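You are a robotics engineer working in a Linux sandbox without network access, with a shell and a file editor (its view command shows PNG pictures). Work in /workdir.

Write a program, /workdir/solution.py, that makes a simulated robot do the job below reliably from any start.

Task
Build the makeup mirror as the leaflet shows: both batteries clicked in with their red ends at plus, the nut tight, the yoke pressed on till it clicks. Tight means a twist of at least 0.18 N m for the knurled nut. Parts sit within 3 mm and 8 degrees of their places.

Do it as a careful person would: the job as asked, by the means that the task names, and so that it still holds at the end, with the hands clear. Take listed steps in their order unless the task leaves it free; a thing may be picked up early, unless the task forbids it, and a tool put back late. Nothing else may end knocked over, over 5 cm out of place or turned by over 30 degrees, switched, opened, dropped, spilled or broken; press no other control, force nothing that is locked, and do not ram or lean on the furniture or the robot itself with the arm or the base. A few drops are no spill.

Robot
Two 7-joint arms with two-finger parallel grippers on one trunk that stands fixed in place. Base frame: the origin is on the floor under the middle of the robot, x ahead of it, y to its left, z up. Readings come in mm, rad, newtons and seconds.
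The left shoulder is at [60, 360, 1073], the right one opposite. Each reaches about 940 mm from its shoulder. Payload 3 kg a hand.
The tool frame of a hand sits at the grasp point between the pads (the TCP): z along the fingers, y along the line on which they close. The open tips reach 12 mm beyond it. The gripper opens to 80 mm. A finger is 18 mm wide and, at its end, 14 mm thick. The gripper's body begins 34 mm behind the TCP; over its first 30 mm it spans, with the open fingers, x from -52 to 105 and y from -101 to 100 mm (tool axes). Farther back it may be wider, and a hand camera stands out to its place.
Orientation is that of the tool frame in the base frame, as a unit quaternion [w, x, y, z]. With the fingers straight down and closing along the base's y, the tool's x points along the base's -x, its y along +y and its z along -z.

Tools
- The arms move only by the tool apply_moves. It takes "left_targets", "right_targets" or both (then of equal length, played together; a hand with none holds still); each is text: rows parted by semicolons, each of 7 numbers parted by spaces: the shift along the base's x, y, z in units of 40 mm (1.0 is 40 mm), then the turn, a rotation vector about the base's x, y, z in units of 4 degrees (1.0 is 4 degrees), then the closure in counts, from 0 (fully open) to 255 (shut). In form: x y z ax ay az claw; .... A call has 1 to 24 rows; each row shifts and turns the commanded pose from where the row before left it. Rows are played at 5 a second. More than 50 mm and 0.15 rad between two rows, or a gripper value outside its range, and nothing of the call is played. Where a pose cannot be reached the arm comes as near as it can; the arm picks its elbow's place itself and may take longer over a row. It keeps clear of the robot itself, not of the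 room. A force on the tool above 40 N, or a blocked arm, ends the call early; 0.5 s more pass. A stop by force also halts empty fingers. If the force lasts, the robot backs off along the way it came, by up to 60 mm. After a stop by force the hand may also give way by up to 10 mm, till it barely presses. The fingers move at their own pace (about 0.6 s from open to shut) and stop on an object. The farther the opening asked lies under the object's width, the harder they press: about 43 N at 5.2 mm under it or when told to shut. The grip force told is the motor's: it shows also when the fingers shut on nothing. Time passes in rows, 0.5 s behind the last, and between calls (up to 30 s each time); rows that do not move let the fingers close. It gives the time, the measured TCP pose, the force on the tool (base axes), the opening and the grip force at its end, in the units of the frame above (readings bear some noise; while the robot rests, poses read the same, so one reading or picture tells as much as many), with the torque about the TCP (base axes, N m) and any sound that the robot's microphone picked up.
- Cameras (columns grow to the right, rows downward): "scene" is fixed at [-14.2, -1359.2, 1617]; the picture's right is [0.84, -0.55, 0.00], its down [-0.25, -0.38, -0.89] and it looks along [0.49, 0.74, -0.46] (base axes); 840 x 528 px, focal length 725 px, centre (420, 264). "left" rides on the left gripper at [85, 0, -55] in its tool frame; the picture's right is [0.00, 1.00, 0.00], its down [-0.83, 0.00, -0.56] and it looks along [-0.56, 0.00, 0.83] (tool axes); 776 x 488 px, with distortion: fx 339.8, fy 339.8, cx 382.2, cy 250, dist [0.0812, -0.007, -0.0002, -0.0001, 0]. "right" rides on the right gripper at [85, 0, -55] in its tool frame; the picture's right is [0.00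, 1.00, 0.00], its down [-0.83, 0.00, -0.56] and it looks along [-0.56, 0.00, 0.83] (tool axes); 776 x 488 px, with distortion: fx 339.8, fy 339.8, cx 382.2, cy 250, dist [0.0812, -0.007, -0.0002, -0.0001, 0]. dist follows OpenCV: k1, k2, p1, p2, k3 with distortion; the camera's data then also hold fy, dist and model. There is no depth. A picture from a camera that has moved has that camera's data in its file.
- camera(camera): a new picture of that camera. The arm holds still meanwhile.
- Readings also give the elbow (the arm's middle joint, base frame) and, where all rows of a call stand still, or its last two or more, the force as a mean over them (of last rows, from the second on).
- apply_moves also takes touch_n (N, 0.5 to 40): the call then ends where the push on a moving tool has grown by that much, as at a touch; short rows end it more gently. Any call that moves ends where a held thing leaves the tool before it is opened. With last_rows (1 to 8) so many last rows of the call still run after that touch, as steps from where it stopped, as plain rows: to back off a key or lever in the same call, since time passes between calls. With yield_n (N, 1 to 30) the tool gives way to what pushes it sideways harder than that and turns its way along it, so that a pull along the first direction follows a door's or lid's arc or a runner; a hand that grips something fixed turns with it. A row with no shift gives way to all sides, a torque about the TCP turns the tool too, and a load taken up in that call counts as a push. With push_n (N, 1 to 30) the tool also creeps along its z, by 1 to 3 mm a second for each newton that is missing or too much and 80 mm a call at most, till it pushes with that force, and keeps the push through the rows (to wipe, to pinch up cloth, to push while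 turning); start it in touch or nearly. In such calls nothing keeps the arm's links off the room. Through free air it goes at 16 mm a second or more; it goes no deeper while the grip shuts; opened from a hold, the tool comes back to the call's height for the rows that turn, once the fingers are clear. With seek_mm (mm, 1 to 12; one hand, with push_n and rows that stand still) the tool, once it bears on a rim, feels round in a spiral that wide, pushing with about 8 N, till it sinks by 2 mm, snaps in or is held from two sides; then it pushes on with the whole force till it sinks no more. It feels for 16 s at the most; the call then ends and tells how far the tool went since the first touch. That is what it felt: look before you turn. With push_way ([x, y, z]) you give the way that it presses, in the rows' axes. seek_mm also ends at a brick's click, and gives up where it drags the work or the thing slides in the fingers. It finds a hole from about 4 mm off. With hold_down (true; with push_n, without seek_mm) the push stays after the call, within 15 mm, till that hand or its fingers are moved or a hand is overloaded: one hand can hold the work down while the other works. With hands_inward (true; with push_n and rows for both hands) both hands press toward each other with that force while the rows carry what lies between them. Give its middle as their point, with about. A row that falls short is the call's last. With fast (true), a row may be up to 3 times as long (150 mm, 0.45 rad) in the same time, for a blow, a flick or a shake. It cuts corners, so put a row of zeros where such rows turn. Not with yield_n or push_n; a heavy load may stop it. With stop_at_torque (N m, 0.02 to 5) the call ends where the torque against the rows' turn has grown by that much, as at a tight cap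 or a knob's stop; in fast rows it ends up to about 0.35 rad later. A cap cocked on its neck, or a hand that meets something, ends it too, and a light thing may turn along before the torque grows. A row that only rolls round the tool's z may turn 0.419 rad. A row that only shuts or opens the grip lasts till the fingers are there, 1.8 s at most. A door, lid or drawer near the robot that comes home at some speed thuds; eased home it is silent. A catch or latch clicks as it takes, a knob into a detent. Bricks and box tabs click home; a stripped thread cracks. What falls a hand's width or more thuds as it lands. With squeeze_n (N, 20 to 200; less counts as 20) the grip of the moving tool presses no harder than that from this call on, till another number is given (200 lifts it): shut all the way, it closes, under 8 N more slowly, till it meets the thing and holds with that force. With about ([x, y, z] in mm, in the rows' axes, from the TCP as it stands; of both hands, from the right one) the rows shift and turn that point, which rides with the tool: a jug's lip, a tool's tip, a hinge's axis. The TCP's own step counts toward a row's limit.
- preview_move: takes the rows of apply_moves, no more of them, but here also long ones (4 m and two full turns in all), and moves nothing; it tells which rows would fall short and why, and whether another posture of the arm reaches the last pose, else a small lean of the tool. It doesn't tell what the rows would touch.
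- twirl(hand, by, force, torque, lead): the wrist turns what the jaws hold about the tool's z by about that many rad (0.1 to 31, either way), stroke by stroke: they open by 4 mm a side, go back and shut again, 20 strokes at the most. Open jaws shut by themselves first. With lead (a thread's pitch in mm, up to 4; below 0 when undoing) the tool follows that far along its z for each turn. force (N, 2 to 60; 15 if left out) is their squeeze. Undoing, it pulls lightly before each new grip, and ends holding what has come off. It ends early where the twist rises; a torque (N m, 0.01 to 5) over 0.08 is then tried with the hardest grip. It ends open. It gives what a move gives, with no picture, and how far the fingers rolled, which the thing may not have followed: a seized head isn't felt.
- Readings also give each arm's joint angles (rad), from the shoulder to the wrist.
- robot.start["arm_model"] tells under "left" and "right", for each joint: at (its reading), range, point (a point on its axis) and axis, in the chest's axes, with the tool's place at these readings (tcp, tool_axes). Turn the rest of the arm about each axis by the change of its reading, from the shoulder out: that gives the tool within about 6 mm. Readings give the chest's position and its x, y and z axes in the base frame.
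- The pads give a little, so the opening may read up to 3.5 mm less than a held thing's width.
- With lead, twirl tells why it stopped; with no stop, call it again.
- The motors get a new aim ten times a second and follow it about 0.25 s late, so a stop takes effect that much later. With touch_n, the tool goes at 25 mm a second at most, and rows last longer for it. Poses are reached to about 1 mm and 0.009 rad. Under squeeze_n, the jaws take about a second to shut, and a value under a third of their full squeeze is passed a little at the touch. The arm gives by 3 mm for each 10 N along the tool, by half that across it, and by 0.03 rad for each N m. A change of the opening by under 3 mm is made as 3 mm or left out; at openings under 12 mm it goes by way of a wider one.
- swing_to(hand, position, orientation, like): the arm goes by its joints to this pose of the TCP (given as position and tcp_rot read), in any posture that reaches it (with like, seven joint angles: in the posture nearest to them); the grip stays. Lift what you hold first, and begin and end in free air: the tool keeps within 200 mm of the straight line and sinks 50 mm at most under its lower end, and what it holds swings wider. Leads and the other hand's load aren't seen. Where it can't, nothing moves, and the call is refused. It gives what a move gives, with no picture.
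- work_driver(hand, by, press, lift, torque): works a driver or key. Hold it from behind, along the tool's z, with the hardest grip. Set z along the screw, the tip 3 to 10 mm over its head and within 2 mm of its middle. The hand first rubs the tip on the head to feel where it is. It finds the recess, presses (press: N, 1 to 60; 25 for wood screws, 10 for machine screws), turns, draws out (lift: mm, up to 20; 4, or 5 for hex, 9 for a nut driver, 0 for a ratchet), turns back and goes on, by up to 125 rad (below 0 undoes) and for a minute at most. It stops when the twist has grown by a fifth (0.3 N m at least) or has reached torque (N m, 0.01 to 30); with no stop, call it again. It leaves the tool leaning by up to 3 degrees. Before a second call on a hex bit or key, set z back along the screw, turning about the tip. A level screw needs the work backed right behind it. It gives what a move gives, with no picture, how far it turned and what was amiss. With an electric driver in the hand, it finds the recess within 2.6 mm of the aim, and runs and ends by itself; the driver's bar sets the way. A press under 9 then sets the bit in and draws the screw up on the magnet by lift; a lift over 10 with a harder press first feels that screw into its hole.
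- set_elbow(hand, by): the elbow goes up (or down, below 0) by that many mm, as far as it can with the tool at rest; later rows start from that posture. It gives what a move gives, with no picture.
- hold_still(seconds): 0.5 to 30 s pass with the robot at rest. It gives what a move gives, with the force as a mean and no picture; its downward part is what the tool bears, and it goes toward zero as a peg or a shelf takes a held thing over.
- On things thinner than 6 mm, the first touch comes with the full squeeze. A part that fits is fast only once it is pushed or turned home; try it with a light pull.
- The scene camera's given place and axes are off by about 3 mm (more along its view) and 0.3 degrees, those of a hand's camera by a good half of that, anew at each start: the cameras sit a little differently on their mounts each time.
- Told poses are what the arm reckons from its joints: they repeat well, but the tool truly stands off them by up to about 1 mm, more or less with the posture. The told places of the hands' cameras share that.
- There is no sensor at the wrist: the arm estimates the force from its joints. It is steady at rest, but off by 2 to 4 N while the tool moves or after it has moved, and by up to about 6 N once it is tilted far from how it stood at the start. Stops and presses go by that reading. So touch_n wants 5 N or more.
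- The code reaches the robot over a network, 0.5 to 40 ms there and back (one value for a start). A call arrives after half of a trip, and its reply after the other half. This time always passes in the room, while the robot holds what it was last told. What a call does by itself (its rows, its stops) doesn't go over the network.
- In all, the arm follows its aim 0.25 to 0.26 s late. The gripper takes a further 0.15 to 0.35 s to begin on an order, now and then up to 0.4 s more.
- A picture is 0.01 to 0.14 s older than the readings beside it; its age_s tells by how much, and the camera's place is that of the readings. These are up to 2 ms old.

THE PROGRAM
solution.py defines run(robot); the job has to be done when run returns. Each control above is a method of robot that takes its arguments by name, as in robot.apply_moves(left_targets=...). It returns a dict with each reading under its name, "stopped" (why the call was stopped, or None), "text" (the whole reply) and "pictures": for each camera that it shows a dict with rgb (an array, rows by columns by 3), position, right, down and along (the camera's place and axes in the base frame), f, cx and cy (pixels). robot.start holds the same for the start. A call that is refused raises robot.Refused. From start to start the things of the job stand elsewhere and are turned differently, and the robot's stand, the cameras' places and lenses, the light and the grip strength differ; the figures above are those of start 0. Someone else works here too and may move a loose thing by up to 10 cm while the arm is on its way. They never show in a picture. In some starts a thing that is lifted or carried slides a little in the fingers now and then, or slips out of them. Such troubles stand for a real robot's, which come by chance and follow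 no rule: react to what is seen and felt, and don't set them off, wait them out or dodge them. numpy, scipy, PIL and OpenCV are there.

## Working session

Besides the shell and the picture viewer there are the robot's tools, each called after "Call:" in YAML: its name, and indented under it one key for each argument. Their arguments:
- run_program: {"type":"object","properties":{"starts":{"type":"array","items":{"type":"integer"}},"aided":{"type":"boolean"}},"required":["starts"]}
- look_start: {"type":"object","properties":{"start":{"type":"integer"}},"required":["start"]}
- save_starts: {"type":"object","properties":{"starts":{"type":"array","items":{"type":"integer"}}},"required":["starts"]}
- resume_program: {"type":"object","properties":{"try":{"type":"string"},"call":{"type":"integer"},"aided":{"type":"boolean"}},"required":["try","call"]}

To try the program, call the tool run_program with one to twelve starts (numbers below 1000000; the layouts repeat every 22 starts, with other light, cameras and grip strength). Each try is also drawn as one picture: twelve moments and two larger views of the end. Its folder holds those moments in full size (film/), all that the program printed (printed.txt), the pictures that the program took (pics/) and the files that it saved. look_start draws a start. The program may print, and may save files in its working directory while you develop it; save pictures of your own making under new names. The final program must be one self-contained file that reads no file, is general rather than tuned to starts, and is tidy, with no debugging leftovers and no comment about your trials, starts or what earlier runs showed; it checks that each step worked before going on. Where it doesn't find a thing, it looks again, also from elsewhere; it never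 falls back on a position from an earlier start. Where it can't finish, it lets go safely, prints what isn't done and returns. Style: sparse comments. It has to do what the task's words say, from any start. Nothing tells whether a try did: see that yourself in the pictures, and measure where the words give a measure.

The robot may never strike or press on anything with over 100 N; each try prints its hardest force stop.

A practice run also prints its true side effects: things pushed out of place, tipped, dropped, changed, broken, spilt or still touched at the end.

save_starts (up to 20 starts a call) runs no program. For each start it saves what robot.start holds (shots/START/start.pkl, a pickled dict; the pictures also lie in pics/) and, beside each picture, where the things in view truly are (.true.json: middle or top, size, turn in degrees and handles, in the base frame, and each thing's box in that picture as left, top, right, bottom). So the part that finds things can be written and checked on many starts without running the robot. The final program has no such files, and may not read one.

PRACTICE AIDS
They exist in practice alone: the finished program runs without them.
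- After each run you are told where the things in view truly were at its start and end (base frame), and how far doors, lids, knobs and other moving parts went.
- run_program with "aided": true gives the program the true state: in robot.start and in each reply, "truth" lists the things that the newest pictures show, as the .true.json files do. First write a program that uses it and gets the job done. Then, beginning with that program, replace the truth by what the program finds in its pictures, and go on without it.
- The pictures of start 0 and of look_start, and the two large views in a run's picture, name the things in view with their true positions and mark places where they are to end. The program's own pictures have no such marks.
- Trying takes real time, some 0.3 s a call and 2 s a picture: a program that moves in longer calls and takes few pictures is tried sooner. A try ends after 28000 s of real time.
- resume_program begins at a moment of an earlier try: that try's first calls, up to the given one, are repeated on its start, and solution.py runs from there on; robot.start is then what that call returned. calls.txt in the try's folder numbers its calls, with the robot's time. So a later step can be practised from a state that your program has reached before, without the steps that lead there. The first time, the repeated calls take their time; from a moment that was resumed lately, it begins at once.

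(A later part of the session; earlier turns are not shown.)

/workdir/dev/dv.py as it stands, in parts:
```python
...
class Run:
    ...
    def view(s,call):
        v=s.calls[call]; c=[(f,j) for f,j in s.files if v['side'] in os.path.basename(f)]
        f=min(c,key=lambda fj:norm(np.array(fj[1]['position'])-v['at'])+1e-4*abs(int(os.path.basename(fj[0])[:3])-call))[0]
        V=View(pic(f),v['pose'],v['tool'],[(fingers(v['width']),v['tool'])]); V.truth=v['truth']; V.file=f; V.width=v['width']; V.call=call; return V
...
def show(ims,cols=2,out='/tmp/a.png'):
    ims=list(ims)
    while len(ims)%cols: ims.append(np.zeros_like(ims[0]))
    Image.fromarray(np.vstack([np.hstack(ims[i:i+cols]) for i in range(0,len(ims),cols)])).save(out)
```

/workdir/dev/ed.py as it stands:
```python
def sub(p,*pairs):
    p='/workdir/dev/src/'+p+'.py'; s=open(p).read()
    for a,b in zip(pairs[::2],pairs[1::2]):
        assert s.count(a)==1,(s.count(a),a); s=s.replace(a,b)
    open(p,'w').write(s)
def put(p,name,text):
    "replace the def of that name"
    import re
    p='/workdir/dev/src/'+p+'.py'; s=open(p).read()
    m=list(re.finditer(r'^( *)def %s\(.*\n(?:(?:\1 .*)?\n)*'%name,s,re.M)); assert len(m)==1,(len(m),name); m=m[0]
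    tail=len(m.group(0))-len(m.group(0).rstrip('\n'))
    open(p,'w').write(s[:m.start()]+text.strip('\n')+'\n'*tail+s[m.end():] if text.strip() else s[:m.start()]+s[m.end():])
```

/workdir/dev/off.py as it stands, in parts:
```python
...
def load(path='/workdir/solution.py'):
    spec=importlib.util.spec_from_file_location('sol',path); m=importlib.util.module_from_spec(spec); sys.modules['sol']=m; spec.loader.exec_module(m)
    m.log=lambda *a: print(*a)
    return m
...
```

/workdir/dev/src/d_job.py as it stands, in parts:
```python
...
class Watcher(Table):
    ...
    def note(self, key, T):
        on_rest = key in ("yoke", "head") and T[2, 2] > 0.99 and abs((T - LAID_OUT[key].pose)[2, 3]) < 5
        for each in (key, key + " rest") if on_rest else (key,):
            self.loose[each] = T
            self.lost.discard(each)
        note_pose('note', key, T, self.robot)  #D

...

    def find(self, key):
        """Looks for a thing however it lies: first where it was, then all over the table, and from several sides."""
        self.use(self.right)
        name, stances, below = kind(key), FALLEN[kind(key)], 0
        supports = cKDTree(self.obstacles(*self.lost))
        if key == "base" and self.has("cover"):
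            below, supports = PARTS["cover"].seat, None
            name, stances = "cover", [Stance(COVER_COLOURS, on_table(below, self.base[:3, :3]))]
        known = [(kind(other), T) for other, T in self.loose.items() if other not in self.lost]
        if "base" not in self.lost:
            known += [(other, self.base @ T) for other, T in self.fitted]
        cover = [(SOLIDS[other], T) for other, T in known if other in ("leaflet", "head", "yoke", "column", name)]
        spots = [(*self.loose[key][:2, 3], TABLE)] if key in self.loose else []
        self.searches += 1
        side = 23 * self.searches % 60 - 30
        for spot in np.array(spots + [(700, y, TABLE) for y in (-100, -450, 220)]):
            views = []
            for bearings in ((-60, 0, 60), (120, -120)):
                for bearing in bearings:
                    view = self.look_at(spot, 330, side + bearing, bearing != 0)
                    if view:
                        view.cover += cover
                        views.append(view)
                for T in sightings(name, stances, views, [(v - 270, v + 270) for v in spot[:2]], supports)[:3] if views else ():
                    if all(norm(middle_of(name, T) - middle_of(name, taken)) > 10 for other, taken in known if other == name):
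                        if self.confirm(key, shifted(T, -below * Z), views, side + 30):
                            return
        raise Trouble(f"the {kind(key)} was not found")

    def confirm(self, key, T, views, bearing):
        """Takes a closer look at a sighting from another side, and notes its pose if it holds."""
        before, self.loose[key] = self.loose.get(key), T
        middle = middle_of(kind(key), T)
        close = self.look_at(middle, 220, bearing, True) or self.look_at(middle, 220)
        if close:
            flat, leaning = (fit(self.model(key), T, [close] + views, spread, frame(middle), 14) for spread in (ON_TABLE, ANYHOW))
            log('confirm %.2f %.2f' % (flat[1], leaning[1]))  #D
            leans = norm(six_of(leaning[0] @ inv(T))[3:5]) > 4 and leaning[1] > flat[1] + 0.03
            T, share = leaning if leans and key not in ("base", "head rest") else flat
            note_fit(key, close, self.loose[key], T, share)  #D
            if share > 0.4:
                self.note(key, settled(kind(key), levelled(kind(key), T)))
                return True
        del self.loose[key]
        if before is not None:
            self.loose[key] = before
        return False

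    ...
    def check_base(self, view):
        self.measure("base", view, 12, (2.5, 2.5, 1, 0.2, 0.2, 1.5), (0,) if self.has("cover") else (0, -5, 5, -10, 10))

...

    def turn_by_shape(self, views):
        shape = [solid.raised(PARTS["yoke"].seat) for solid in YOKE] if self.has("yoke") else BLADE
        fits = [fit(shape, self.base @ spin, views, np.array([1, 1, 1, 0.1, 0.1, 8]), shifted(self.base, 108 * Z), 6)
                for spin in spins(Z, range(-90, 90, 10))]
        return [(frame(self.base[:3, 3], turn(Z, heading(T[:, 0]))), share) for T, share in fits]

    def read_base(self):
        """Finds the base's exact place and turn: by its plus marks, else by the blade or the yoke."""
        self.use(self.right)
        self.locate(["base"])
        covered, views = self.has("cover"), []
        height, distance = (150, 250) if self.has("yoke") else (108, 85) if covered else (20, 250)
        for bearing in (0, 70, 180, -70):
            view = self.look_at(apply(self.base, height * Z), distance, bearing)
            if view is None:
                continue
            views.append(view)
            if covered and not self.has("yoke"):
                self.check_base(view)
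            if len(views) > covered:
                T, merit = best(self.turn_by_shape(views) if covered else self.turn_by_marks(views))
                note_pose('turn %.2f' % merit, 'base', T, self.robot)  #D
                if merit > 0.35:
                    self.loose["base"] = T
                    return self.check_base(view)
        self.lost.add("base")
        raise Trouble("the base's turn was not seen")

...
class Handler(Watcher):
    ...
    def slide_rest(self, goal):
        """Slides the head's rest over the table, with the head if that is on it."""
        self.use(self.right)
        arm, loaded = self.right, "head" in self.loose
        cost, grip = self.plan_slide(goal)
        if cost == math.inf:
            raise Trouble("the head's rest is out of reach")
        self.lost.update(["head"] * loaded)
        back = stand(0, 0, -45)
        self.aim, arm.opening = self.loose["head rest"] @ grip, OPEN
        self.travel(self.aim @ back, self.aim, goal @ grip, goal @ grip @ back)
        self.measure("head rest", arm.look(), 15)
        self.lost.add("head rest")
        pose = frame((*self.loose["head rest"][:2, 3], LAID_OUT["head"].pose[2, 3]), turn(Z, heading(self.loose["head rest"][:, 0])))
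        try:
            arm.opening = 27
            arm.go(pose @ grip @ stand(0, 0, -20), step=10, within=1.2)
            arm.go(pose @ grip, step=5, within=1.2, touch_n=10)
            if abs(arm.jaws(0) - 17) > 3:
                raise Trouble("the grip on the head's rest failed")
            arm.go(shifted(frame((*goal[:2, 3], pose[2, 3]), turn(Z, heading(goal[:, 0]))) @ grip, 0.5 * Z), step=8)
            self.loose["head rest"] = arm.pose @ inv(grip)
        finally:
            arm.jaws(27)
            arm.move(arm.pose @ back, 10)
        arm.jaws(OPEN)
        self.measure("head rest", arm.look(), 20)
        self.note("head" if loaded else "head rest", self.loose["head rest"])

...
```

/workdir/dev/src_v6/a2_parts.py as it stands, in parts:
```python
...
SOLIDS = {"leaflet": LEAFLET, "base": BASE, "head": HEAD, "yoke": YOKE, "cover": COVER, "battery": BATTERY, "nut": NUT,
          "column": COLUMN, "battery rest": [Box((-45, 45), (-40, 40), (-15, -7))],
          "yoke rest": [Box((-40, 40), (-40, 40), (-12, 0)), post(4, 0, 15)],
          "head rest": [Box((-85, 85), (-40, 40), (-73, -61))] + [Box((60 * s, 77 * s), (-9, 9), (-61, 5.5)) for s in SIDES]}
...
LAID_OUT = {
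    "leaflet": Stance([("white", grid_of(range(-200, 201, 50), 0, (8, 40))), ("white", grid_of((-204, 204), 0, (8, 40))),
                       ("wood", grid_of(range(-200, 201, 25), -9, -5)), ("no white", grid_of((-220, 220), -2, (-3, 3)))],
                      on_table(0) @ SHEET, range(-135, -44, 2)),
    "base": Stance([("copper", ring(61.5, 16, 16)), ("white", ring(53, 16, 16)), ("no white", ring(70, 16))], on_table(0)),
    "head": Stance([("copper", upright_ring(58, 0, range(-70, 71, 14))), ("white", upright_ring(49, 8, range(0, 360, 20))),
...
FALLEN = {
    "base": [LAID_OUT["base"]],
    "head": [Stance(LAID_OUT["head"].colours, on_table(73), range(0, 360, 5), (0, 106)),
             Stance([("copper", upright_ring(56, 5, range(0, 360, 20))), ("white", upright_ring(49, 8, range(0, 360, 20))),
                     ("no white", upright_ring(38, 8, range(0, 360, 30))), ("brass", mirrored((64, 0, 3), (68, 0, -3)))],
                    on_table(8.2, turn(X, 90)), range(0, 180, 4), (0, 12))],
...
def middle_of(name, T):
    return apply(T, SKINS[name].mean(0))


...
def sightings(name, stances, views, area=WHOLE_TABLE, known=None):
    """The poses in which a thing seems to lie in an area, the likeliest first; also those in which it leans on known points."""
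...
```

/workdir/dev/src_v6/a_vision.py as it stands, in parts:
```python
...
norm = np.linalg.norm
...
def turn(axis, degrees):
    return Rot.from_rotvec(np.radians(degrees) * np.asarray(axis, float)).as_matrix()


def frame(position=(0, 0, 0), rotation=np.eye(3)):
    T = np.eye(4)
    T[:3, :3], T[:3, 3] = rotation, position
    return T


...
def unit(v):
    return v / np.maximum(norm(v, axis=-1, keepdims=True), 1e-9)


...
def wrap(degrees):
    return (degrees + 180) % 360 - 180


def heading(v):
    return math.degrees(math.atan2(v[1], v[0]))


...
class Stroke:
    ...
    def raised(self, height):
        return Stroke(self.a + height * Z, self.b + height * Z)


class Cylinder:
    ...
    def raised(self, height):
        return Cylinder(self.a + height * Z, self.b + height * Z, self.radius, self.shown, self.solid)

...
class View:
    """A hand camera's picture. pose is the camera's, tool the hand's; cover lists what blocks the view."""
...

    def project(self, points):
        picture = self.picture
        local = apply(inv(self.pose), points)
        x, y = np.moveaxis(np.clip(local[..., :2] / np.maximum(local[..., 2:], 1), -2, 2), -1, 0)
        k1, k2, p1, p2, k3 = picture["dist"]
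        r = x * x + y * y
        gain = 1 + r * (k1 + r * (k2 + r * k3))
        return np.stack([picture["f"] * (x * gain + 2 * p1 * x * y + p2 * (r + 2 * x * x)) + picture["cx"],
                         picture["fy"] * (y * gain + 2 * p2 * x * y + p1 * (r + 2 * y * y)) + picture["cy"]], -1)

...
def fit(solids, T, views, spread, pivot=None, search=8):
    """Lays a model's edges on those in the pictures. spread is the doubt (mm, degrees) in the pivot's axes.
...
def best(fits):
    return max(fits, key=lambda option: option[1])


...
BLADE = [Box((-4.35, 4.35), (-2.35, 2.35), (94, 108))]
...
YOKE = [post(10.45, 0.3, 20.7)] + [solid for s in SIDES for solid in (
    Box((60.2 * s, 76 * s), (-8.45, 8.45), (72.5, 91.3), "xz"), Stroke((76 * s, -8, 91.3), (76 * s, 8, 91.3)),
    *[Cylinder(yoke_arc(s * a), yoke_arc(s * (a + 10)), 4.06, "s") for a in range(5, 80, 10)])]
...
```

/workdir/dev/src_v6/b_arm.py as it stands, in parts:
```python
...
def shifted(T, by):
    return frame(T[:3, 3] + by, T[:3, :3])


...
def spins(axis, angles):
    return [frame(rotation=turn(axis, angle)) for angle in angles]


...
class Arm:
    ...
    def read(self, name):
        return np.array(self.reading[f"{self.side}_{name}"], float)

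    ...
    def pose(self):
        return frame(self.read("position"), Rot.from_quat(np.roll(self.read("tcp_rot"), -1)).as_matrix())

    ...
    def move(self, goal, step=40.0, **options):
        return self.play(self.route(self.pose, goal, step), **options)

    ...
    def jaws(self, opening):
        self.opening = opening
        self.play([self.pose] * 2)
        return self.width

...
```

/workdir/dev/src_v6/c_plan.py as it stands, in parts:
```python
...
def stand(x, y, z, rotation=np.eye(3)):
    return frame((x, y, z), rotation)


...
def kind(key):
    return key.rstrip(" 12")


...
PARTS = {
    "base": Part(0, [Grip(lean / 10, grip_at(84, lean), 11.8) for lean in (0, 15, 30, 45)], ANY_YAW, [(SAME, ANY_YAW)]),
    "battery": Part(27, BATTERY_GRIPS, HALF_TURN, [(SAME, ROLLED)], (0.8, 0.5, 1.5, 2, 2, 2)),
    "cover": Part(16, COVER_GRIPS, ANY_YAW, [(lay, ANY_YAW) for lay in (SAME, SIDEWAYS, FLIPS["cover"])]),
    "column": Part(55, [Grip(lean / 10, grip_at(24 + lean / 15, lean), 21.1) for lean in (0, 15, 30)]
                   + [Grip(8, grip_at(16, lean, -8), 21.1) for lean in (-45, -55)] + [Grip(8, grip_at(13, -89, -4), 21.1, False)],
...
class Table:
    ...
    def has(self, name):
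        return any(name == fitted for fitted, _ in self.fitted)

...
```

```bash
cd /workdir; cat > /tmp/bl.py <<'EOF'
exec(open('/workdir/dev/dv.py').read())
import re,time
def shape_fit(views,base):
    fits=[fit(BLADE, base @ spin, views, np.array([1, 1, 1, 0.1, 0.1, 8]), shifted(base, 108 * Z), 6) for spin in spins(Z, range(-90, 90, 10))]
    T,s=best(fits); y=heading(T[:,0])
    other=max([s2 for T2,s2 in fits if abs(wrap(2*(heading(T2[:,0])-y)))/2>20]+[0])
    return y,s,other
for d in sorted(glob.glob('/workdir/runs/04[02]_start*')+glob.glob('/workdir/runs/038_start*')):
    try: r=Run(os.path.basename(d))
    except Exception as e: continue
    st=r.d['states']
    if 'reading the blade' not in st: continue
    a,b=st['tightening the nut']['call'],st['reading the blade']['call']
    fs=[f for f in r.fits('base') if a<f['call']<=b]
    seen={}
    for f in fs: seen.setdefault(f['call'],f)
    calls=sorted(seen)[:4]
    V=[r.view(c) for c in calls]
    if not V: continue
    t=[t for t in V[0].truth if t['name']=='mirror base'][0]['yaw']
    out=os.path.basename(d)
    for n in range(2,len(V)+1):
        base=seen[calls[n-1]]['T']
        y,s,o=shape_fit(V[:n],base)
        W=[]
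        for v,c in zip(V[:n],calls):
            by=base[:3,3]-seen[c]['T'][:3,3]
            W.append(View(v.picture,shifted(v.pose,by),shifted(v.tool,by),[]))
        y2,s2,o2=shape_fit(W,base)
        out+=' | %d: %.1f %.2f/%.2f -> %.1f %.2f/%.2f'%(n,wrap(2*(y-t))/2,s,o,wrap(2*(y2-t))/2,s2,o2)
    print(out,flush=True)
EOF
python3 /tmp/bl.py
```

```text
038_start24 | 2: 2.3 0.70/0.33 -> 0.1 0.80/0.36
038_start27 | 2: -2.1 0.48/0.31 -> 1.3 0.68/0.29
038_start33 | 2: 1.0 0.71/0.34 -> -1.7 0.76/0.38
038_start36 | 2: 2.3 0.46/0.22 -> 1.0 0.67/0.37
038_start37 | 2: -1.6 0.62/0.40 -> 1.7 0.76/0.38
038_start41 | 2: 1.4 0.55/0.29 -> -0.5 0.70/0.29
038_start42 | 2: 2.8 0.72/0.37 -> 2.0 0.75/0.35
040_start23 | 2: 1.0 0.49/0.33 -> 1.3 0.66/0.36
040_start25 | 2: -2.0 0.59/0.37 -> 1.9 0.72/0.37
040_start26 | 2: -1.7 0.39/0.30 -> -0.6 0.67/0.48
040_start29 | 2: -0.1 0.62/0.31 -> -0.6 0.76/0.35
040_start31 | 2: 0.2 0.59/0.26 -> 0.5 0.61/0.26
040_start32 | 2: 0.1 0.54/0.35 -> 0.9 0.73/0.33
040_start34 | 2: 0.1 0.76/0.41 -> -0.1 0.81/0.38
042_start44 | 2: 0.4 0.63/0.31 -> -0.6 0.75/0.34
042_start48 | 2: 1.1 0.69/0.30 -> 0.8 0.67/0.37
042_start49 | 2: 0.7 0.72/0.33 -> -0.1 0.81/0.31
042_start53 | 2: 2.6 0.58/0.28 -> 1.5 0.65/0.32
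042_start57 | 2: -12.5 0.29/0.23 -> 0.6 0.58/0.27 | 3: 4.1 0.28/0.16 -> 0.1 0.59/0.26 | 4: 3.8 0.29/0.23 -> 0.4 0.58/0.21
042_start59 | 2: 2.9 0.48/0.40 -> -1.9 0.64/0.33
042_start60 | 2: 0.2 0.67/0.32 -> 0.8 0.69/0.31
042_start61 | 2: 0.3 0.57/0.41 -> -0.6 0.73/0.46
042_start63 | 2: 2.8 0.51/0.29 -> 1.9 0.62/0.41
```

```bash
cd /workdir; cat > /tmp/e.py <<'EOF'
exec(open('/workdir/dev/ed.py').read())
sub('a_vision','''    def project(self, points):''','''    def moved(self, by):
        return View(self.picture, frame(by) @ self.pose, frame(by) @ self.tool, [(solids, frame(by) @ T) for solids, T in self.cover])

    def project(self, points):''')
put('d_job','turn_by_shape','''    def turn_by_shape(self, views):
        shape, doubt = BLADE, 1
        if self.has("yoke"):
            shape, doubt, views = [solid.raised(PARTS["yoke"].seat) for solid in YOKE], 3, views[-1:]
        fits = [fit(shape, self.base @ spin, views, np.array([doubt, doubt, 1, 0.1, 0.1, 8]), shifted(self.base, 108 * Z), 6)
                for spin in spins(Z, range(-90, 90, 10))]
        return [(frame(self.base[:3, 3], turn(Z, heading(T[:, 0]))), share) for T, share in fits]
''')
sub('d_job','''            views.append(view)
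            if covered and not self.has("yoke"):
                self.check_base(view)
            if len(views) > covered:''','''            if covered and not self.has("yoke"):
                # Each view is a little off; the earlier ones are made to agree with this one.
                before = self.base
                self.check_base(view)
                views = [old.moved((self.base - before)[:3, 3]) for old in views]
            views.append(view)
            if len(views) > covered:''')
sub('d_job','if merit > 0.35:','if merit > 0.45:')
sub('d_job','''                    if all(norm(middle_of(name, T) - middle_of(name, taken)) > 10 for other, taken in known if other == name):
                        if self.confirm(key, shifted(T, -below * Z), views, side + 30):
                            return
''','''                    if not self.is_twin(key, T) and self.confirm(key, shifted(T, -below * Z), views, side + 30):
                        return
''')
sub('d_job','''        known = [(kind(other), T) for other, T in self.loose.items() if other not in self.lost]
        if "base" not in self.lost:
            known += [(other, self.base @ T) for other, T in self.fitted]
        cover = [(SOLIDS[other], T) for other, T in known if other in ("leaflet", "head", "yoke", "column", name)]
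''','''        cover = [(SOLIDS[other], T) for other, T in self.known() if other in ("leaflet", "head", "yoke", "column", name)]
''')
sub('d_job','''    def find(self, key):''','''    def known(self):
        things = [(kind(key), T) for key, T in self.loose.items() if key not in self.lost]
        return things + [(name, self.base @ T) for name, T in self.fitted if "base" not in self.lost]

    def is_twin(self, key, T):
        """Whether a sighting of a battery is really one of the other battery."""
        return any(name == kind(key) and norm((T - other)[:2, 3]) < 12 for name, other in self.known())

    def find(self, key):''')
sub('d_job','''            if share > 0.4:
                self.note(key, settled''','''            if share > 0.4 and not self.is_twin(key, T):
                self.note(key, settled''')
EOF
python3 /tmp/e.py; grep -n "self.find(" dev/src/*.py; grep -v "way \|look " runs/042_start49/log.txt | sed -n '/===== the yoke/,$p' | cut -c1-170
```

```text
dev/src/d_job.py:192:            self.find(key)
[259] ===== the yoke
[261] plan right head 7.1 w 16.0 yaw 91 tilt 30 yaw 2 tilt 30
[261] rest goes by (-88.7 15.4) 22
 905.]
[267]   mv r t405 33 (906.2 -448.0 805.3) y-179 e (0.9 -1.0 0.1) 0.3 F (2.2 -2.0 1.5) Tz 0.27 w79.9  
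[268] measure 0.72 head rest (952.4 -512.1 811.1) 91.4 [([953.0, -515.0, 779.0], -89.0, 0)]
[269]   mv r t406 5 (924.8 -443.4 785.5) y-178 e (-0.6 0.8 -0.3) 0.4 F (1.8 -1.2 2.0) Tz 0.23 w27.1  
[270]   mv r t408 7 (937.7 -444.5 769.3) y-179 e (-0.0 -0.6 -0.7) 0.3 F (2.0 -0.9 1.3) Tz 0.18 w27.1 touch_n=10 
[271]   mv r t410 2 (938.9 -444.9 769.7) y-179 e (1.2 -0.4 0.4) 0.1 F (1.8 -3.3 2.2) Tz -0.12 w16.8  
[272]   mv r t414 14 (844.0 -429.8 770.3) y-179 e (-0.3 1.1 -0.2) 0.4 F (2.2 -1.0 1.7) Tz 0.18 w16.8  
[273]   mv r t415 2 (844.3 -429.5 771.2) y-178 e (0.3 0.3 0.9) 0.4 F (3.0 0.2 0.7) Tz 0.15 w26.7  
[274]   mv r t417 7 (816.3 -430.4 806.7) y-178 e (-0.4 -0.1 0.0) 0.1 F (2.9 -1.5 -1.2) Tz 0.03 w26.7  
[275]   mv r t418 2 (815.6 -430.7 807.1) y-178 e (-0.7 -0.3 0.4) 0.4 F (2.4 -0.5 -2.1) Tz 0.20 w79.5  
[276] measure 0.06 head rest (854.4 -492.5 812.8) 89.0 [([852.0, -525.0, 792.0], -76.0, 8)]
[276] TROUBLE the mirror head the head rest is not where it was
[278]   mv r t421 2 (815.7 -430.6 807.1) y-178 e (0.0 0.0 0.0) 0.0 F (2.5 -1.0 -2.2) Tz 0.21 w79.5  
[279]   mv r t423 5 (816.2 -430.8 836.2) y-178 e (0.5 0.0 -0.9) 0.2 F (2.9 -1.4 0.7) Tz 0.16 w79.5  
 961.]
[282]   mv r t431 32 (839.0 -480.1 961.8) y-17 e (-0.3 1.4 0.5) 0.3 F (0.3 -2.0 1.5) Tz 0.04 w79.5  
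[285]   mv r t434 11 (768.0 -684.0 982.3) y43 e (0.4 -0.9 -1.3) 0.5 F (3.3 -1.2 -0.4) Tz 0.23 w79.5  
[286] sightings head 0.69 (852.2 -519.5 811.2) z1.00 0.20 (852.3 -519.5 811.1) z-1.00 0.18 (852.3 -519.5 811.1) z-1.00 0.17 (852.3 -519.5 811.1) z-1.00
[288]   mv r t442 9 (820.0 -525.4 950.1) y12 e (-0.3 0.6 0.7) 0.3 F (1.5 -1.3 0.7) Tz 0.13 w79.5  
[289] confirm 0.69 0.69
[289] note head (852.2 -518.9 811.8) 101.1 err (-0.8 0.1 -1.2) yaw 0.1
[291] plan right head 3.8 w 16.0 yaw 101 tilt 20 yaw 2 tilt 20
[294]   mv r t446 15 (853.1 -519.3 928.8) y101 e (0.6 -0.4 0.0) 0.3 F (-0.3 -3.6 0.6) Tz 0.19 w79.5  
[295] measure 0.83 head (854.0 -518.6 811.6) 100.8 err (1.0 0.4 -1.4) yaw -0.2
[296]   mv r t448 5 (854.1 -518.4 881.1) y101 e (-0.0 0.2 0.3) 0.3 F (1.1 -1.9 1.6) Tz -0.04 w79.5  
[297] measure 0.82 head (854.2 -518.4 811.6) 100.9 err (1.2 0.6 -1.4) yaw -0.1
[298]   mv r t449 2 (854.0 -518.4 881.0) y101 e (-0.1 0.0 -0.1) 0.0 F (1.0 -1.9 1.4) Tz -0.04 w43.6  
[299]   mv r t451 7 (853.7 -519.0 859.0) y101 e (-0.6 -0.5 0.2) 0.3 F (-0.4 -1.7 0.9) Tz 0.03 w43.6 touch_n=10 
[300]   mv r t452 2 (853.8 -518.9 859.4) y101 e (0.1 0.1 0.4) 0.4 F (-0.3 -1.9 2.2) Tz -0.04 w15.8  
[301]   mv r t454 5 (853.6 -519.0 883.7) y101 e (-0.2 -0.1 -0.7) 0.2 F (-0.2 -1.9 -2.5) Tz 0.04 w15.8  
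[302] hold head 0.85 0.86 (0.6 -0.1 0.5 -0.1 -0.4 0.0) (1.1 -0.1 0.7 -0.2 -1.1 0.0)
[302] held head (854.5 -517.7 836.3) 100.9 err (0.5 1.3 -0.7) yaw -0.1
[306]   mv r t459 20 (662.4 -223.7 1009.2) y2 e (-0.7 0.7 0.8) 0.3 F (-0.2 -2.1 -0.8) Tz -0.11 w15.8  
[307] hold head 0.86 0.86 (-0.2 -0.1 0.1 -0.1 0.4 0.1) (-1.6 -0.1 -0.3 -0.1 2.4 0.1)
[307] held head (661.6 -223.1 961.7) 2.2 err (-0.4 -0.1 -1.3) yaw 0.2
[307] measure 0.98 base (661.7 -223.1 741.7) -178.1 err (-0.9 0.6 2.2) yaw -0.1
[308]   mv r t460 1 (664.0 -224.1 1008.7) y2 e (1.1 0.1 -1.3) 0.4 F (0.3 -2.0 -1.7) Tz -0.04 w15.8  
[309]   mv r t461 1 (662.5 -224.1 996.0) y2 e (-0.4 0.1 -0.0) 0.3 F (0.6 -2.2 -0.2) Tz -0.08 w15.8 touch_n=10 
[310]   mv r t462 1 (662.3 -224.2 988.1) y2 e (-0.6 0.0 0.1) 0.4 F (0.6 -3.0 -0.4) Tz -0.17 w15.8 touch_n=10 
[311]   mv r t465 12 (663.0 -224.2 966.0) y2 e (0.7 0.0 6.0) 0.2 F (1.5 -2.6 -0.9) Tz 0.03 w15.8 touch_n=8 ['stopped in row 12 (right hand): the force on the tool changed
[311] left to go -2.0
[312]   mv r t467 2 (662.9 -224.2 966.0) y2 e (-0.1 0.0 0.0) 0.0 F (1.7 -2.5 -1.2) Tz -0.01 w45.9  
[313]   mv r t468 5 (662.8 -224.4 1011.0) y2 e (-0.1 -0.2 0.0) 0.0 F (0.2 -1.7 0.2) Tz -0.24 w45.9  
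[314]   mv r t470 2 (662.8 -224.4 1010.9) y2 e (0.0 0.0 -0.1) 0.0 F (0.2 -1.8 0.1) Tz -0.24 w79.9  
[315] measure 0.97 base (660.8 -223.9 740.5) -177.9 err (-1.8 0.0 1.0) yaw 0.1
[315] seat head 0.79 (0.4 0.3 -1.0 -0.4 0.1 0.0)
[315] note head (662.7 -223.9 918.5) 2.1 err (-0.3 0.1 -0.5) yaw 0.1
[315] ===== the mirror head
[318] preview right hand would fall short: row 19, 20 (row 19: joint 7 at its end (1 is at the shoulder); short by 20.0 mm and 0.035 rad; another posture of the arm reach
[321] preview right hand would fall short: row 17 (row 17: joint 7 at its end (1 is at the shoulder); short by 55.0 mm and 0.087 rad; another posture of the arm reaches t
  905.  905.  905.  905.  905.  905.  905.  905.  905.]
[327]   mv r t480 46 (800.0 -458.0 805.4) y-169 e (-0.9 1.2 -0.4) 0.4 F (1.8 -1.7 2.2) Tz 0.16 w79.9  
[328] measure 0.75 head rest (853.5 -516.1 811.1) 101.0 [([854.0, -519.0, 779.0], -79.0, 0)]
[329]   mv r t482 5 (816.4 -453.7 786.9) y-169 e (-0.0 -0.2 0.5) 0.1 F (2.4 -0.2 1.2) Tz 0.11 w27.1  
[330]   mv r t484 7 (827.9 -451.7 769.6) y-169 e (0.2 -0.4 -0.4) 0.4 F (3.4 -0.2 0.3) Tz 0.17 w27.1 touch_n=10 
[331]   mv r t485 2 (827.8 -451.5 769.7) y-169 e (-0.1 0.2 0.1) 0.2 F (4.5 -0.6 0.3) Tz 0.01 w16.8  
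[332]   mv r t489 16 (933.0 -445.6 769.9) y-178 e (0.0 0.7 -0.6) 0.5 F (1.5 -2.7 -1.5) Tz 0.26 w16.8  
[333]   mv r t490 2 (932.9 -445.5 771.1) y-178 e (-0.1 0.1 1.2) 0.5 F (1.5 -2.2 1.5) Tz 0.17 w26.7  
[334]   mv r t492 7 (907.3 -446.8 807.6) y-178 e (0.3 -0.4 -0.3) 0.0 F (2.1 -1.4 1.0) Tz 0.18 w26.7  
[335]   mv r t494 2 (907.3 -446.8 807.6) y-178 e (0.0 0.0 0.0) 0.1 F (2.1 -1.4 0.9) Tz 0.19 w79.9  
[336] measure 0.79 head rest (947.2 -510.8 810.4) 91.0 [([947.0, -513.0, 779.0], -89.0, 0)]
[336] note head rest (947.2 -510.8 810.4) 91.0 [([947.0, -513.0, 779.0], -89.0, 0)]
[336] ===== putting the head's rest back
 1116. 1120.]
[339]   mv r t501 31 (499.0 -480.3 1119.9) y-0 e (-1.0 -0.3 -0.1) 0.4 F (1.8 -1.7 0.0) Tz -0.15 w79.9  
[339] real time 852
```

```bash
cd /workdir; cat > /tmp/v.py <<'EOF'
exec(open('/workdir/dev/dv.py').read())
r=Run('042_start49')
show([r.view(268).picture['rgb'][::-1,::-1],r.view(276).picture['rgb'][::-1,::-1]],2)
EOF
python3 /tmp/v.py; ls runs/042_start49; grep -v "way \|look " runs/038_start27/log.txt | grep -B5 -A1 "head rest is not" | cut -c1-170
```

```text
calls.txt
dbg.pkl
film
film.png
log.txt
pics
printed.txt
solution.py
[334]   mv r t486 14 (847.1 -430.0 770.3) y-178 e (0.4 -0.6 -0.2) 0.5 F (3.9 -1.8 2.2) Tz 0.17 w16.8  
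[335]   mv r t487 2 (847.2 -428.2 769.8) y-178 e (0.1 1.8 -0.5) 0.1 F (1.6 -0.5 0.2) Tz 0.25 w26.5  
[336]   mv r t489 7 (819.1 -429.9 804.7) y-178 e (-0.4 -0.7 -0.5) 0.2 F (2.4 -0.4 -3.4) Tz 0.13 w26.7  
[337]   mv r t491 2 (819.1 -430.2 805.1) y-178 e (0.0 -0.3 0.4) 0.5 F (0.6 -1.0 -1.5) Tz 0.14 w79.4  
[338] measure 0.03 head rest (856.8 -490.9 813.1) 90.6 [([853.0, -524.0, 793.0], -75.0, 9)]
[338] TROUBLE the mirror head the head rest is not where it was
[340]   mv r t494 2 (819.0 -430.2 805.1) y-178 e (0.0 0.0 -0.1) 0.0 F (0.6 -0.9 -1.4) Tz 0.13 w79.4  
```

View /tmp/a.png

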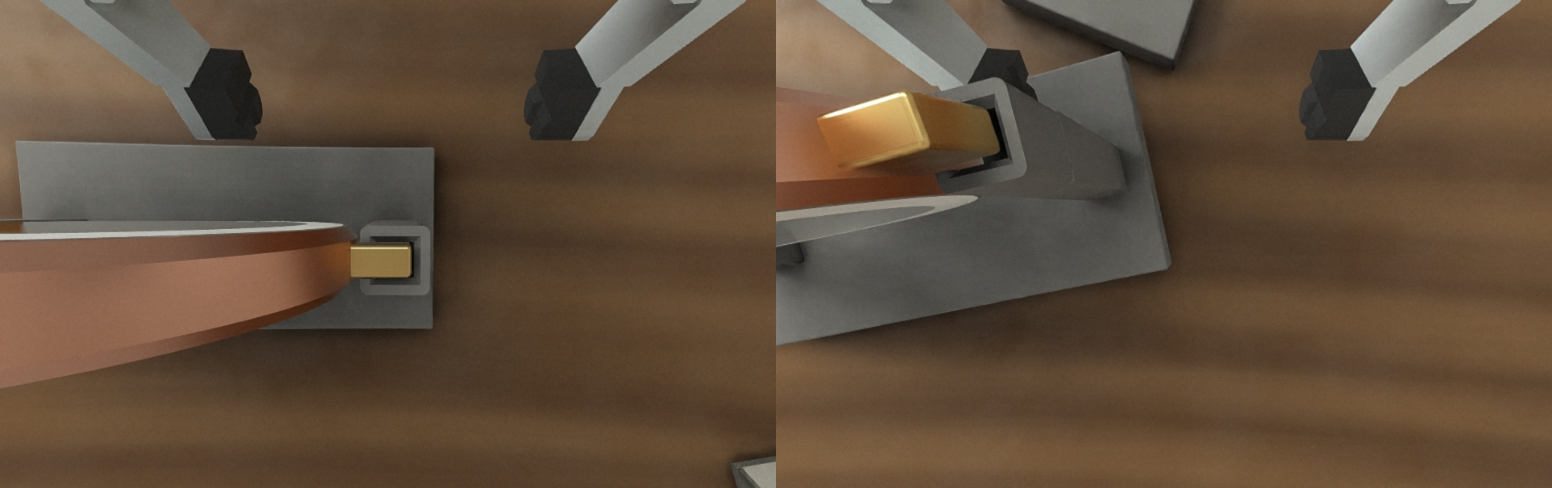

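```bash
cd /workdir; cat > /tmp/e.py <<'EOF'
exec(open('/workdir/dev/ed.py').read())
sub('d_job','''            arm.jaws(27)
            arm.move(arm.pose @ back, 10)
''','''            # The inner finger has to get out from under the head before it rises.
            arm.jaws(22)
            arm.move(shifted(arm.pose, -20 * unit(arm.pose[:3, 2] * (1, 1, 0.1))), 7)
            arm.move(arm.pose @ stand(0, 0, -35), 10)
''')
EOF
python3 /tmp/e.py; cat dev/rs; dev/rs 042_start49 'the yoke' 'the mirror head'
```

```text
#!/bin/bash
# rs RUN TAG FIRSTSTEP [ROOT] [DROPS] : build a resuming program; prints the call number
cd /workdir; cat > dev/src/x2.py <<EOT

def run(robot):
    robot=Counting(robot); job=resumed(robot,'$1','$2','${4:-$1}'); t=_time.time()
    steps=job.steps(); steps=steps[[s[0] for s in steps].index('$3'):]
    DROPS.update(${5:-dict()})
    try: work(job, steps)
    except Exception: log(traceback.format_exc()); print(traceback.format_exc()[-400:])
    log('real time %.0f'%(_time.time()-t)); dump()
EOT
dev/mk x2; grep "===== $2" runs/$1/log.txt
2038 lines
[259] ===== the yoke
```

Call:
resume_program:
  try: "042_start49"
  call: 259
  aided: true

```text
start 49: the program ran to its end; ended at 486 s after 68 calls; force stops 1, the hardest at 40 N; side effects: none; picture: runs/043_start49/film.png
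truly, at the start (base frame, mm): mirror base middle [666.0, -227.0, 794.0], turned -177.0 degrees; battery cover middle [837.0, -140.0, 759.0], turned -176.0 degrees; column middle [763.0, -1.0, 752.0], turned 67.0 degrees; mirror head middle [953.0, -515.0, 813.0], turned -89.0 degrees; battery middle [596.0, -61.0, 755.0], turned -86.0 degrees; battery middle [640.0, -57.0, 755.0], turned 94.0 degrees; knurled nut middle [753.0, 88.0, 746.0], turned -50.0 degrees; yoke middle [733.0, -456.0, 797.0], turned -106.0 degrees; yoke rest middle [733.0, -456.0, 752.0], turned -106.0 degrees; battery rest middle [618.0, -59.0, 746.0], turned -86.0 degrees; mirror rest middle [953.0, -515.0, 779.0], turned -89.0 degrees
truly, at the end (base frame, mm): mirror base middle [663.0, -224.0, 794.0], turned -178.0 degrees; battery cover middle [663.0, -224.0, 775.0], turned -129.0 degrees; column middle [663.0, -224.0, 807.0], turned -20.0 degrees; mirror head middle [663.0, -224.0, 919.0], turned -178.0 degrees; battery middle [664.0, -251.0, 767.0], turned -177.0 degrees; battery middle [663.0, -197.0, 767.0], turned -178.0 degrees; knurled nut middle [663.0, -224.0, 826.0], turned 172.0 degrees; yoke middle [663.0, -224.0, 880.0], turned -178.0 degrees; yoke rest middle [733.0, -455.0, 752.0], turned -108.0 degrees
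The mirror is built.
```

```bash
cd /workdir; dev/mk x1
```

```text
2039 lines
```

Call:
run_program:
  starts: [67,68,69,73,74,76,77,78,80,84,86,87]
  aided: true

```text
start 67: the simulator could not run this start; take another

start 68: the simulator could not run this start; take another

start 69: the program ran to its end; ended at 855 s after 559 calls; force stops 6, the hardest at 47 N; side effects: none; picture: runs/044_start69/film.png
truly, at the start (base frame, mm): mirror base middle [674.0, -212.0, 794.0], turned -101.0 degrees; battery cover middle [723.0, 16.0, 759.0], turned -101.0 degrees; column middle [566.0, -121.0, 752.0], turned 26.0 degrees; mirror head middle [774.0, -492.0, 813.0], turned -81.0 degrees; battery middle [552.0, -18.0, 755.0], turned -90.0 degrees; battery middle [596.0, -18.0, 755.0], turned 90.0 degrees; knurled nut middle [590.0, 173.0, 746.0], turned -120.0 degrees; yoke middle [596.0, -417.0, 797.0], turned -103.0 degrees; yoke rest middle [596.0, -417.0, 752.0], turned -103.0 degrees; battery rest middle [574.0, -18.0, 746.0], turned -90.0 degrees; mirror rest middle [774.0, -492.0, 779.0], turned -81.0 degrees
truly, at the end (base frame, mm): mirror base middle [719.0, -135.0, 794.0], turned -128.0 degrees; battery cover middle [719.0, -136.0, 775.0], turned -125.0 degrees; column middle [719.0, -135.0, 807.0], turned 3.0 degrees; mirror head middle [720.0, -135.0, 919.0], turned 52.0 degrees; battery middle [698.0, -119.0, 767.0], turned -127.0 degrees; knurled nut middle [719.0, -135.0, 826.0], turned -168.0 degrees; yoke middle [719.0, -135.0, 880.0], turned -128.0 degrees; yoke rest middle [596.0, -417.0, 752.0], turned -106.0 degrees
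the second battery: the battery is not on the base
the second battery: the battery could not be gripped where it was
the second battery: the battery could not be gripped where it was
the second battery: the base is not where it was
the column: the column is not where it was
The mirror is built.

start 73: the simulator could not run this start; take another

start 74: the program ran to its end; ended at 624 s after 409 calls; force stops 3, the hardest at 45 N; side effects: none; picture: runs/044_start74/film.png
truly, at the start (base frame, mm): mirror base middle [692.0, -198.0, 794.0], turned 173.0 degrees; battery cover middle [755.0, 148.0, 759.0], turned 139.0 degrees; column middle [738.0, -12.0, 752.0], turned -43.0 degrees; mirror head middle [838.0, -478.0, 813.0], turned -123.0 degrees; battery middle [527.0, 0.0, 755.0], turned -106.0 degrees; battery middle [570.0, -12.0, 755.0], turned 74.0 degrees; knurled nut middle [677.0, 328.0, 746.0], turned 160.0 degrees; yoke middle [633.0, -388.0, 797.0], turned -59.0 degrees; yoke rest middle [633.0, -388.0, 752.0], turned -59.0 degrees; battery rest middle [548.0, -6.0, 746.0], turned -106.0 degrees
truly, at the end (base frame, mm): mirror base middle [708.0, -259.0, 794.0], turned 139.0 degrees; battery cover middle [708.0, -259.0, 775.0], turned -52.0 degrees; column middle [707.0, -259.0, 807.0], turned -91.0 degrees; mirror head middle [707.0, -259.0, 919.0], turned -41.0 degrees; knurled nut middle [708.0, -259.0, 826.0], turned 82.0 degrees; yoke middle [708.0, -259.0, 880.0], turned -41.0 degrees; yoke rest middle [631.0, -389.0, 752.0], turned -61.0 degrees
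the first battery: the base is not where it was
The mirror is built.

start 76: the program ran to its end; ended at 911 s after 624 calls; force stops 3, the hardest at 43 N; side effects: none; picture: runs/044_start76/film.png
truly, at the start (base frame, mm): mirror base middle [738.0, -209.0, 794.0], turned 2.0 degrees; battery cover middle [781.0, 86.0, 759.0], turned 95.0 degrees; column middle [643.0, -235.0, 752.0], turned 101.0 degrees; mirror head middle [847.0, -400.0, 813.0], turned -98.0 degrees; battery middle [571.0, 15.0, 755.0], turned -94.0 degrees; battery middle [615.0, 12.0, 755.0], turned 86.0 degrees; knurled nut middle [667.0, 197.0, 746.0], turned 63.0 degrees; yoke middle [610.0, -363.0, 797.0], turned -118.0 degrees; battery rest middle [593.0, 14.0, 746.0], turned -94.0 degrees; yoke rest middle [610.0, -363.0, 752.0], turned -118.0 degrees; mirror rest middle [847.0, -400.0, 779.0], turned -98.0 degrees
truly, at the end (base frame, mm): mirror base middle [699.0, -163.0, 794.0], turned -40.0 degrees; battery cover middle [699.0, -164.0, 775.0], turned 71.0 degrees; column middle [699.0, -163.0, 807.0], turned 81.0 degrees; mirror head middle [700.0, -163.0, 919.0], turned -40.0 degrees; battery middle [682.0, -184.0, 767.0], turned -39.0 degrees; battery middle [716.0, -142.0, 767.0], turned -41.0 degrees; knurled nut middle [699.0, -163.0, 826.0], turned -78.0 degrees; yoke middle [699.0, -163.0, 880.0], turned -40.0 degrees; yoke rest middle [610.0, -363.0, 752.0], turned -123.0 degrees
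the second battery: the base is not where it was
the second battery: the battery could not be gripped where it was
the second battery: the grip on the battery failed
the second battery: stopped in row 7 (right hand): the force on the tool changed by as muc
the second battery: the grip on the battery failed
the second battery: the battery is not where it was
the nut: stopped in row 5 (right hand): the held thing left the tool; the comma
the mirror head: the head is not where it was
The mirror is built.

start 77: the program ran to its end; ended at 479 s after 299 calls; force stops 0; side effects: none; picture: runs/044_start77/film.png
truly, at the start (base frame, mm): mirror base middle [691.0, -214.0, 794.0], turned -147.0 degrees; battery cover middle [500.0, -159.0, 759.0], turned 17.0 degrees; column middle [675.0, 206.0, 752.0], turned 72.0 degrees; mirror head middle [704.0, -482.0, 813.0], turned -88.0 degrees; battery middle [586.0, 112.0, 755.0], turned -106.0 degrees; battery middle [629.0, 101.0, 755.0], turned 74.0 degrees; knurled nut middle [576.0, 224.0, 746.0], turned -29.0 degrees; yoke middle [542.0, -436.0, 797.0], turned -104.0 degrees; battery rest middle [607.0, 106.0, 746.0], turned -106.0 degrees; yoke rest middle [542.0, -436.0, 752.0], turned -104.0 degrees
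truly, at the end (base frame, mm): mirror base middle [694.0, -212.0, 794.0], turned -159.0 degrees; battery cover middle [694.0, -211.0, 775.0], turned 23.0 degrees; column middle [694.0, -211.0, 807.0], turned -11.0 degrees; mirror head middle [694.0, -212.0, 919.0], turned 22.0 degrees; battery middle [684.0, -187.0, 767.0], turned -158.0 degrees; battery middle [703.0, -237.0, 767.0], turned -159.0 degrees; knurled nut middle [694.0, -212.0, 826.0], turned 114.0 degrees; yoke middle [694.0, -212.0, 880.0], turned -158.0 degrees; yoke rest middle [543.0, -436.0, 752.0], turned -105.0 degrees; mirror rest middle [703.0, -482.0, 779.0], turned -88.0 degrees
The mirror is built.

start 78: the simulator could not run this start; take another

start 80: the simulator could not run this start; take another

start 84: the program ran to its end; ended at 466 s after 286 calls; force stops 0; side effects: none; picture: runs/044_start84/film.png
truly, at the start (base frame, mm): mirror base middle [715.0, -262.0, 794.0], turned -121.0 degrees; battery cover middle [728.0, 106.0, 759.0], turned 170.0 degrees; column middle [622.0, 82.0, 752.0], turned 12.0 degrees; mirror head middle [841.0, -520.0, 813.0], turned -79.0 degrees; battery middle [679.0, -38.0, 755.0], turned -126.0 degrees; battery middle [715.0, -64.0, 755.0], turned 54.0 degrees; knurled nut middle [621.0, 222.0, 746.0], turned 83.0 degrees; yoke middle [667.0, -481.0, 797.0], turned -88.0 degrees; battery rest middle [697.0, -51.0, 746.0], turned -126.0 degrees; yoke rest middle [667.0, -481.0, 752.0], turned -88.0 degrees
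truly, at the end (base frame, mm): mirror base middle [719.0, -268.0, 794.0], turned -148.0 degrees; battery cover middle [719.0, -268.0, 775.0], turned 114.0 degrees; column middle [719.0, -267.0, 807.0], turned -45.0 degrees; mirror head middle [719.0, -268.0, 919.0], turned -147.0 degrees; battery middle [733.0, -291.0, 767.0], turned -147.0 degrees; battery middle [705.0, -245.0, 767.0], turned -147.0 degrees; knurled nut middle [719.0, -268.0, 826.0], turned -101.0 degrees; yoke middle [719.0, -268.0, 880.0], turned -147.0 degrees; yoke rest middle [668.0, -481.0, 752.0], turned -91.0 degrees
The mirror is built.

start 86: the simulator could not run this start; take another

start 87: the simulator could not run this start; take another
```

```bash
cd /workdir; ls -d runs/044*; for s in 67 68 73 78 80 86 87; do ls runs/044_start$s 2>/dev/null | tr '\n' ' '; tail -n 2 runs/044_start$s/log.txt 2>/dev/null | cut -c1-150; echo; done; df -h /workdir /tmp | cat; free -m; du -sh runs
```

```text
runs/044_start67
runs/044_start68
runs/044_start69
runs/044_start73
runs/044_start74
runs/044_start76
runs/044_start77
runs/044_start78
runs/044_start80
runs/044_start84
runs/044_start86
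runs/044_start87
log.txt pics printed.txt solution.py [8] sightings head 0.59 (797.6 -518.2 811.9) z1.00 0.13 (782.9 -502.4 813.2) z1.00 0.00 (1102.0 -192.0 813.0) z1.00
[8] note head (797.6 -518.2 811.9) 123.1 err (-0.4 -0.2 -1.1) yaw 0.1

log.txt pics printed.txt solution.py [8] sightings base 0.49 (737.8 -76.5 741.6) z1.00
[8] note base (737.8 -76.5 741.6) -3.6 err (-2.4 -0.5 2.1) yaw -69.6

log.txt pics printed.txt solution.py [8] sightings base 0.49 (783.0 -191.0 740.2) z1.00
[8] note base (783.0 -191.0 740.2) -1.4 err (-0.2 0.0 0.7) yaw -51.4

log.txt pics printed.txt solution.py [8] sightings base 0.75 (697.9 -190.0 739.3) z1.00
[8] note base (697.9 -190.0 739.3) 2.7 err (-0.3 0.0 -0.2) yaw -0.3

log.txt pics printed.txt solution.py [8] sightings base 0.66 (770.5 -266.1 739.1) z1.00
[8] note base (770.5 -266.1 739.1) -0.0 err (-1.5 0.8 -0.4) yaw -0.0

log.txt pics printed.txt solution.py [8] sightings cover 0.85 (629.5 262.1 740.3) z1.00 0.27 (633.6 261.6 739.8) z1.00 0.19 (633.8 268.8 739.6) z1.00
[8] note cover (629.5 262.1 740.3) 0.1 err (-1.5 -0.9 0.8)

log.txt pics printed.txt solution.py [8] sightings head 0.68 (749.3 -466.4 812.5) z1.00 0.09 (733.4 -468.3 812.0) z1.00 0.06 (736.3 -439.7 812.7) z1.00
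[8] note head (749.3 -466.4 812.5) 99.7 err (-0.7 0.6 -0.5) yaw -0.3

Filesystem      Size  Used Avail Use% Mounted on
/dev/vda        252G  6.4G   75G   8% /
/dev/vda        252G  6.4G   75G   8% /
               total        used        free      shared  buff/cache   available
Mem:            3984         358        3524          13         334        3626
Swap:              0           0           0
4.6G	runs
```

```bash
cd /workdir; dmesg 2>/dev/null | grep -i -E "oom|killed" | tail -3; cat runs/044_start67/printed.txt; cat dev/off.py; cat > /tmp/mem.py <<'EOF'
exec(open('/workdir/dev/dv.py').read())
import resource,time
rss=lambda: resource.getrusage(resource.RUSAGE_SELF).ru_maxrss//1024
print('import',rss())
d=pickle.load(open('/workdir/runs/044_start77/dbg.pkl','rb'))
views=[View(*v) for v in d['states']['looking over the table']['views']]
print('views',rss())
for name,stance in LAID_OUT.items():
    t=time.time(); f=sightings(name,[stance],views); print(name,rss(),'%.1fs'%(time.time()-t),f[0][:3,3])
r=Run('042_start50'); V=[r.view(c) for c in (100,103,106,109,113)]
t=time.time(); f=sightings('battery',FALLEN['battery'],V,[(500,1040),(-470,70)],cKDTree(np.zeros((1,3)))); print('find',rss(),time.time()-t,[x[:3,3] for x in f])
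t=time.time(); f=sightings('head',FALLEN['head'],V,[(500,1040),(-670,-130)],cKDTree(np.zeros((1,3)))); print('find',rss(),time.time()-t,[x[:3,3] for x in f])
EOF
python3 /tmp/mem.py
```

```text
import sys,pickle,importlib.util,numpy as np,os
def load(path='/workdir/solution.py'):
    spec=importlib.util.spec_from_file_location('sol',path); m=importlib.util.module_from_spec(spec); sys.modules['sol']=m; spec.loader.exec_module(m)
    m.log=lambda *a: print(*a)
    return m
class Fake:
    Refused=Exception
    def __init__(s,start): s.start=pickle.load(open('/workdir/shots/%d/start.pkl'%start,'rb')); s.truth=[]
def job_of(m,run,tag):
    d=pickle.load(open('/workdir/runs/%s/dbg.pkl'%run,'rb')); st=d['states'][tag]
    j=m.Job(Fake(int(run.split('start')[1])%22)); j.__dict__.update(st['job'])
    for a in (j.left,j.right): a.__dict__.update(st['arms'][a.side])
    return j
def true_job(m,s):
    import layouts
    L=layouts.layout(s); j=m.Job(Fake(s)); j.wall=520.
    def P(n,z): t=L[n]; return m.frame((*t['centre'][:2],z),m.turn(m.Z,t['yaw']))
    j.loose={'base':P('mirror base',740),'cover':P('battery cover',740),'column':P('column',740),'nut':P('knurled nut',740),'yoke':P('yoke',752),'head':P('mirror head',813),'battery 1':P('b0',755),'battery 2':P('b1',755)}
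    j.rests={'yoke':j.loose['yoke'],'head':j.loose['head'],'battery':P('battery rest',755)}
    f='/workdir/dev/leaflets.pkl'
    if os.path.exists(f) and s%22 in pickle.load(open(f,'rb')): j.loose['leaflet']=pickle.load(open(f,'rb'))[s%22]
    return j
import 82
views 126
leaflet 332 0.7s [825.32 136.41 739.83]
base 332 0.2s [ 691.16 -214.04  739.82]
head 441 1.2s [ 703.96 -481.85  812.01]
yoke 441 0.8s [ 542.51 -435.13  750.96]
cover 441 0.3s [ 499.85 -158.72  739.79]
battery 441 0.2s [586.23 112.9  754.44]
nut 441 0.2s [575.71 223.81 740.02]
column 441 0.3s [674.34 205.75 739.89]
find 677 4.396650075912476 [array([ 781.33, -140.42,  763.27])]
find 677 8.621144771575928 [array([ 961.04, -405.11,  810.71])]
```

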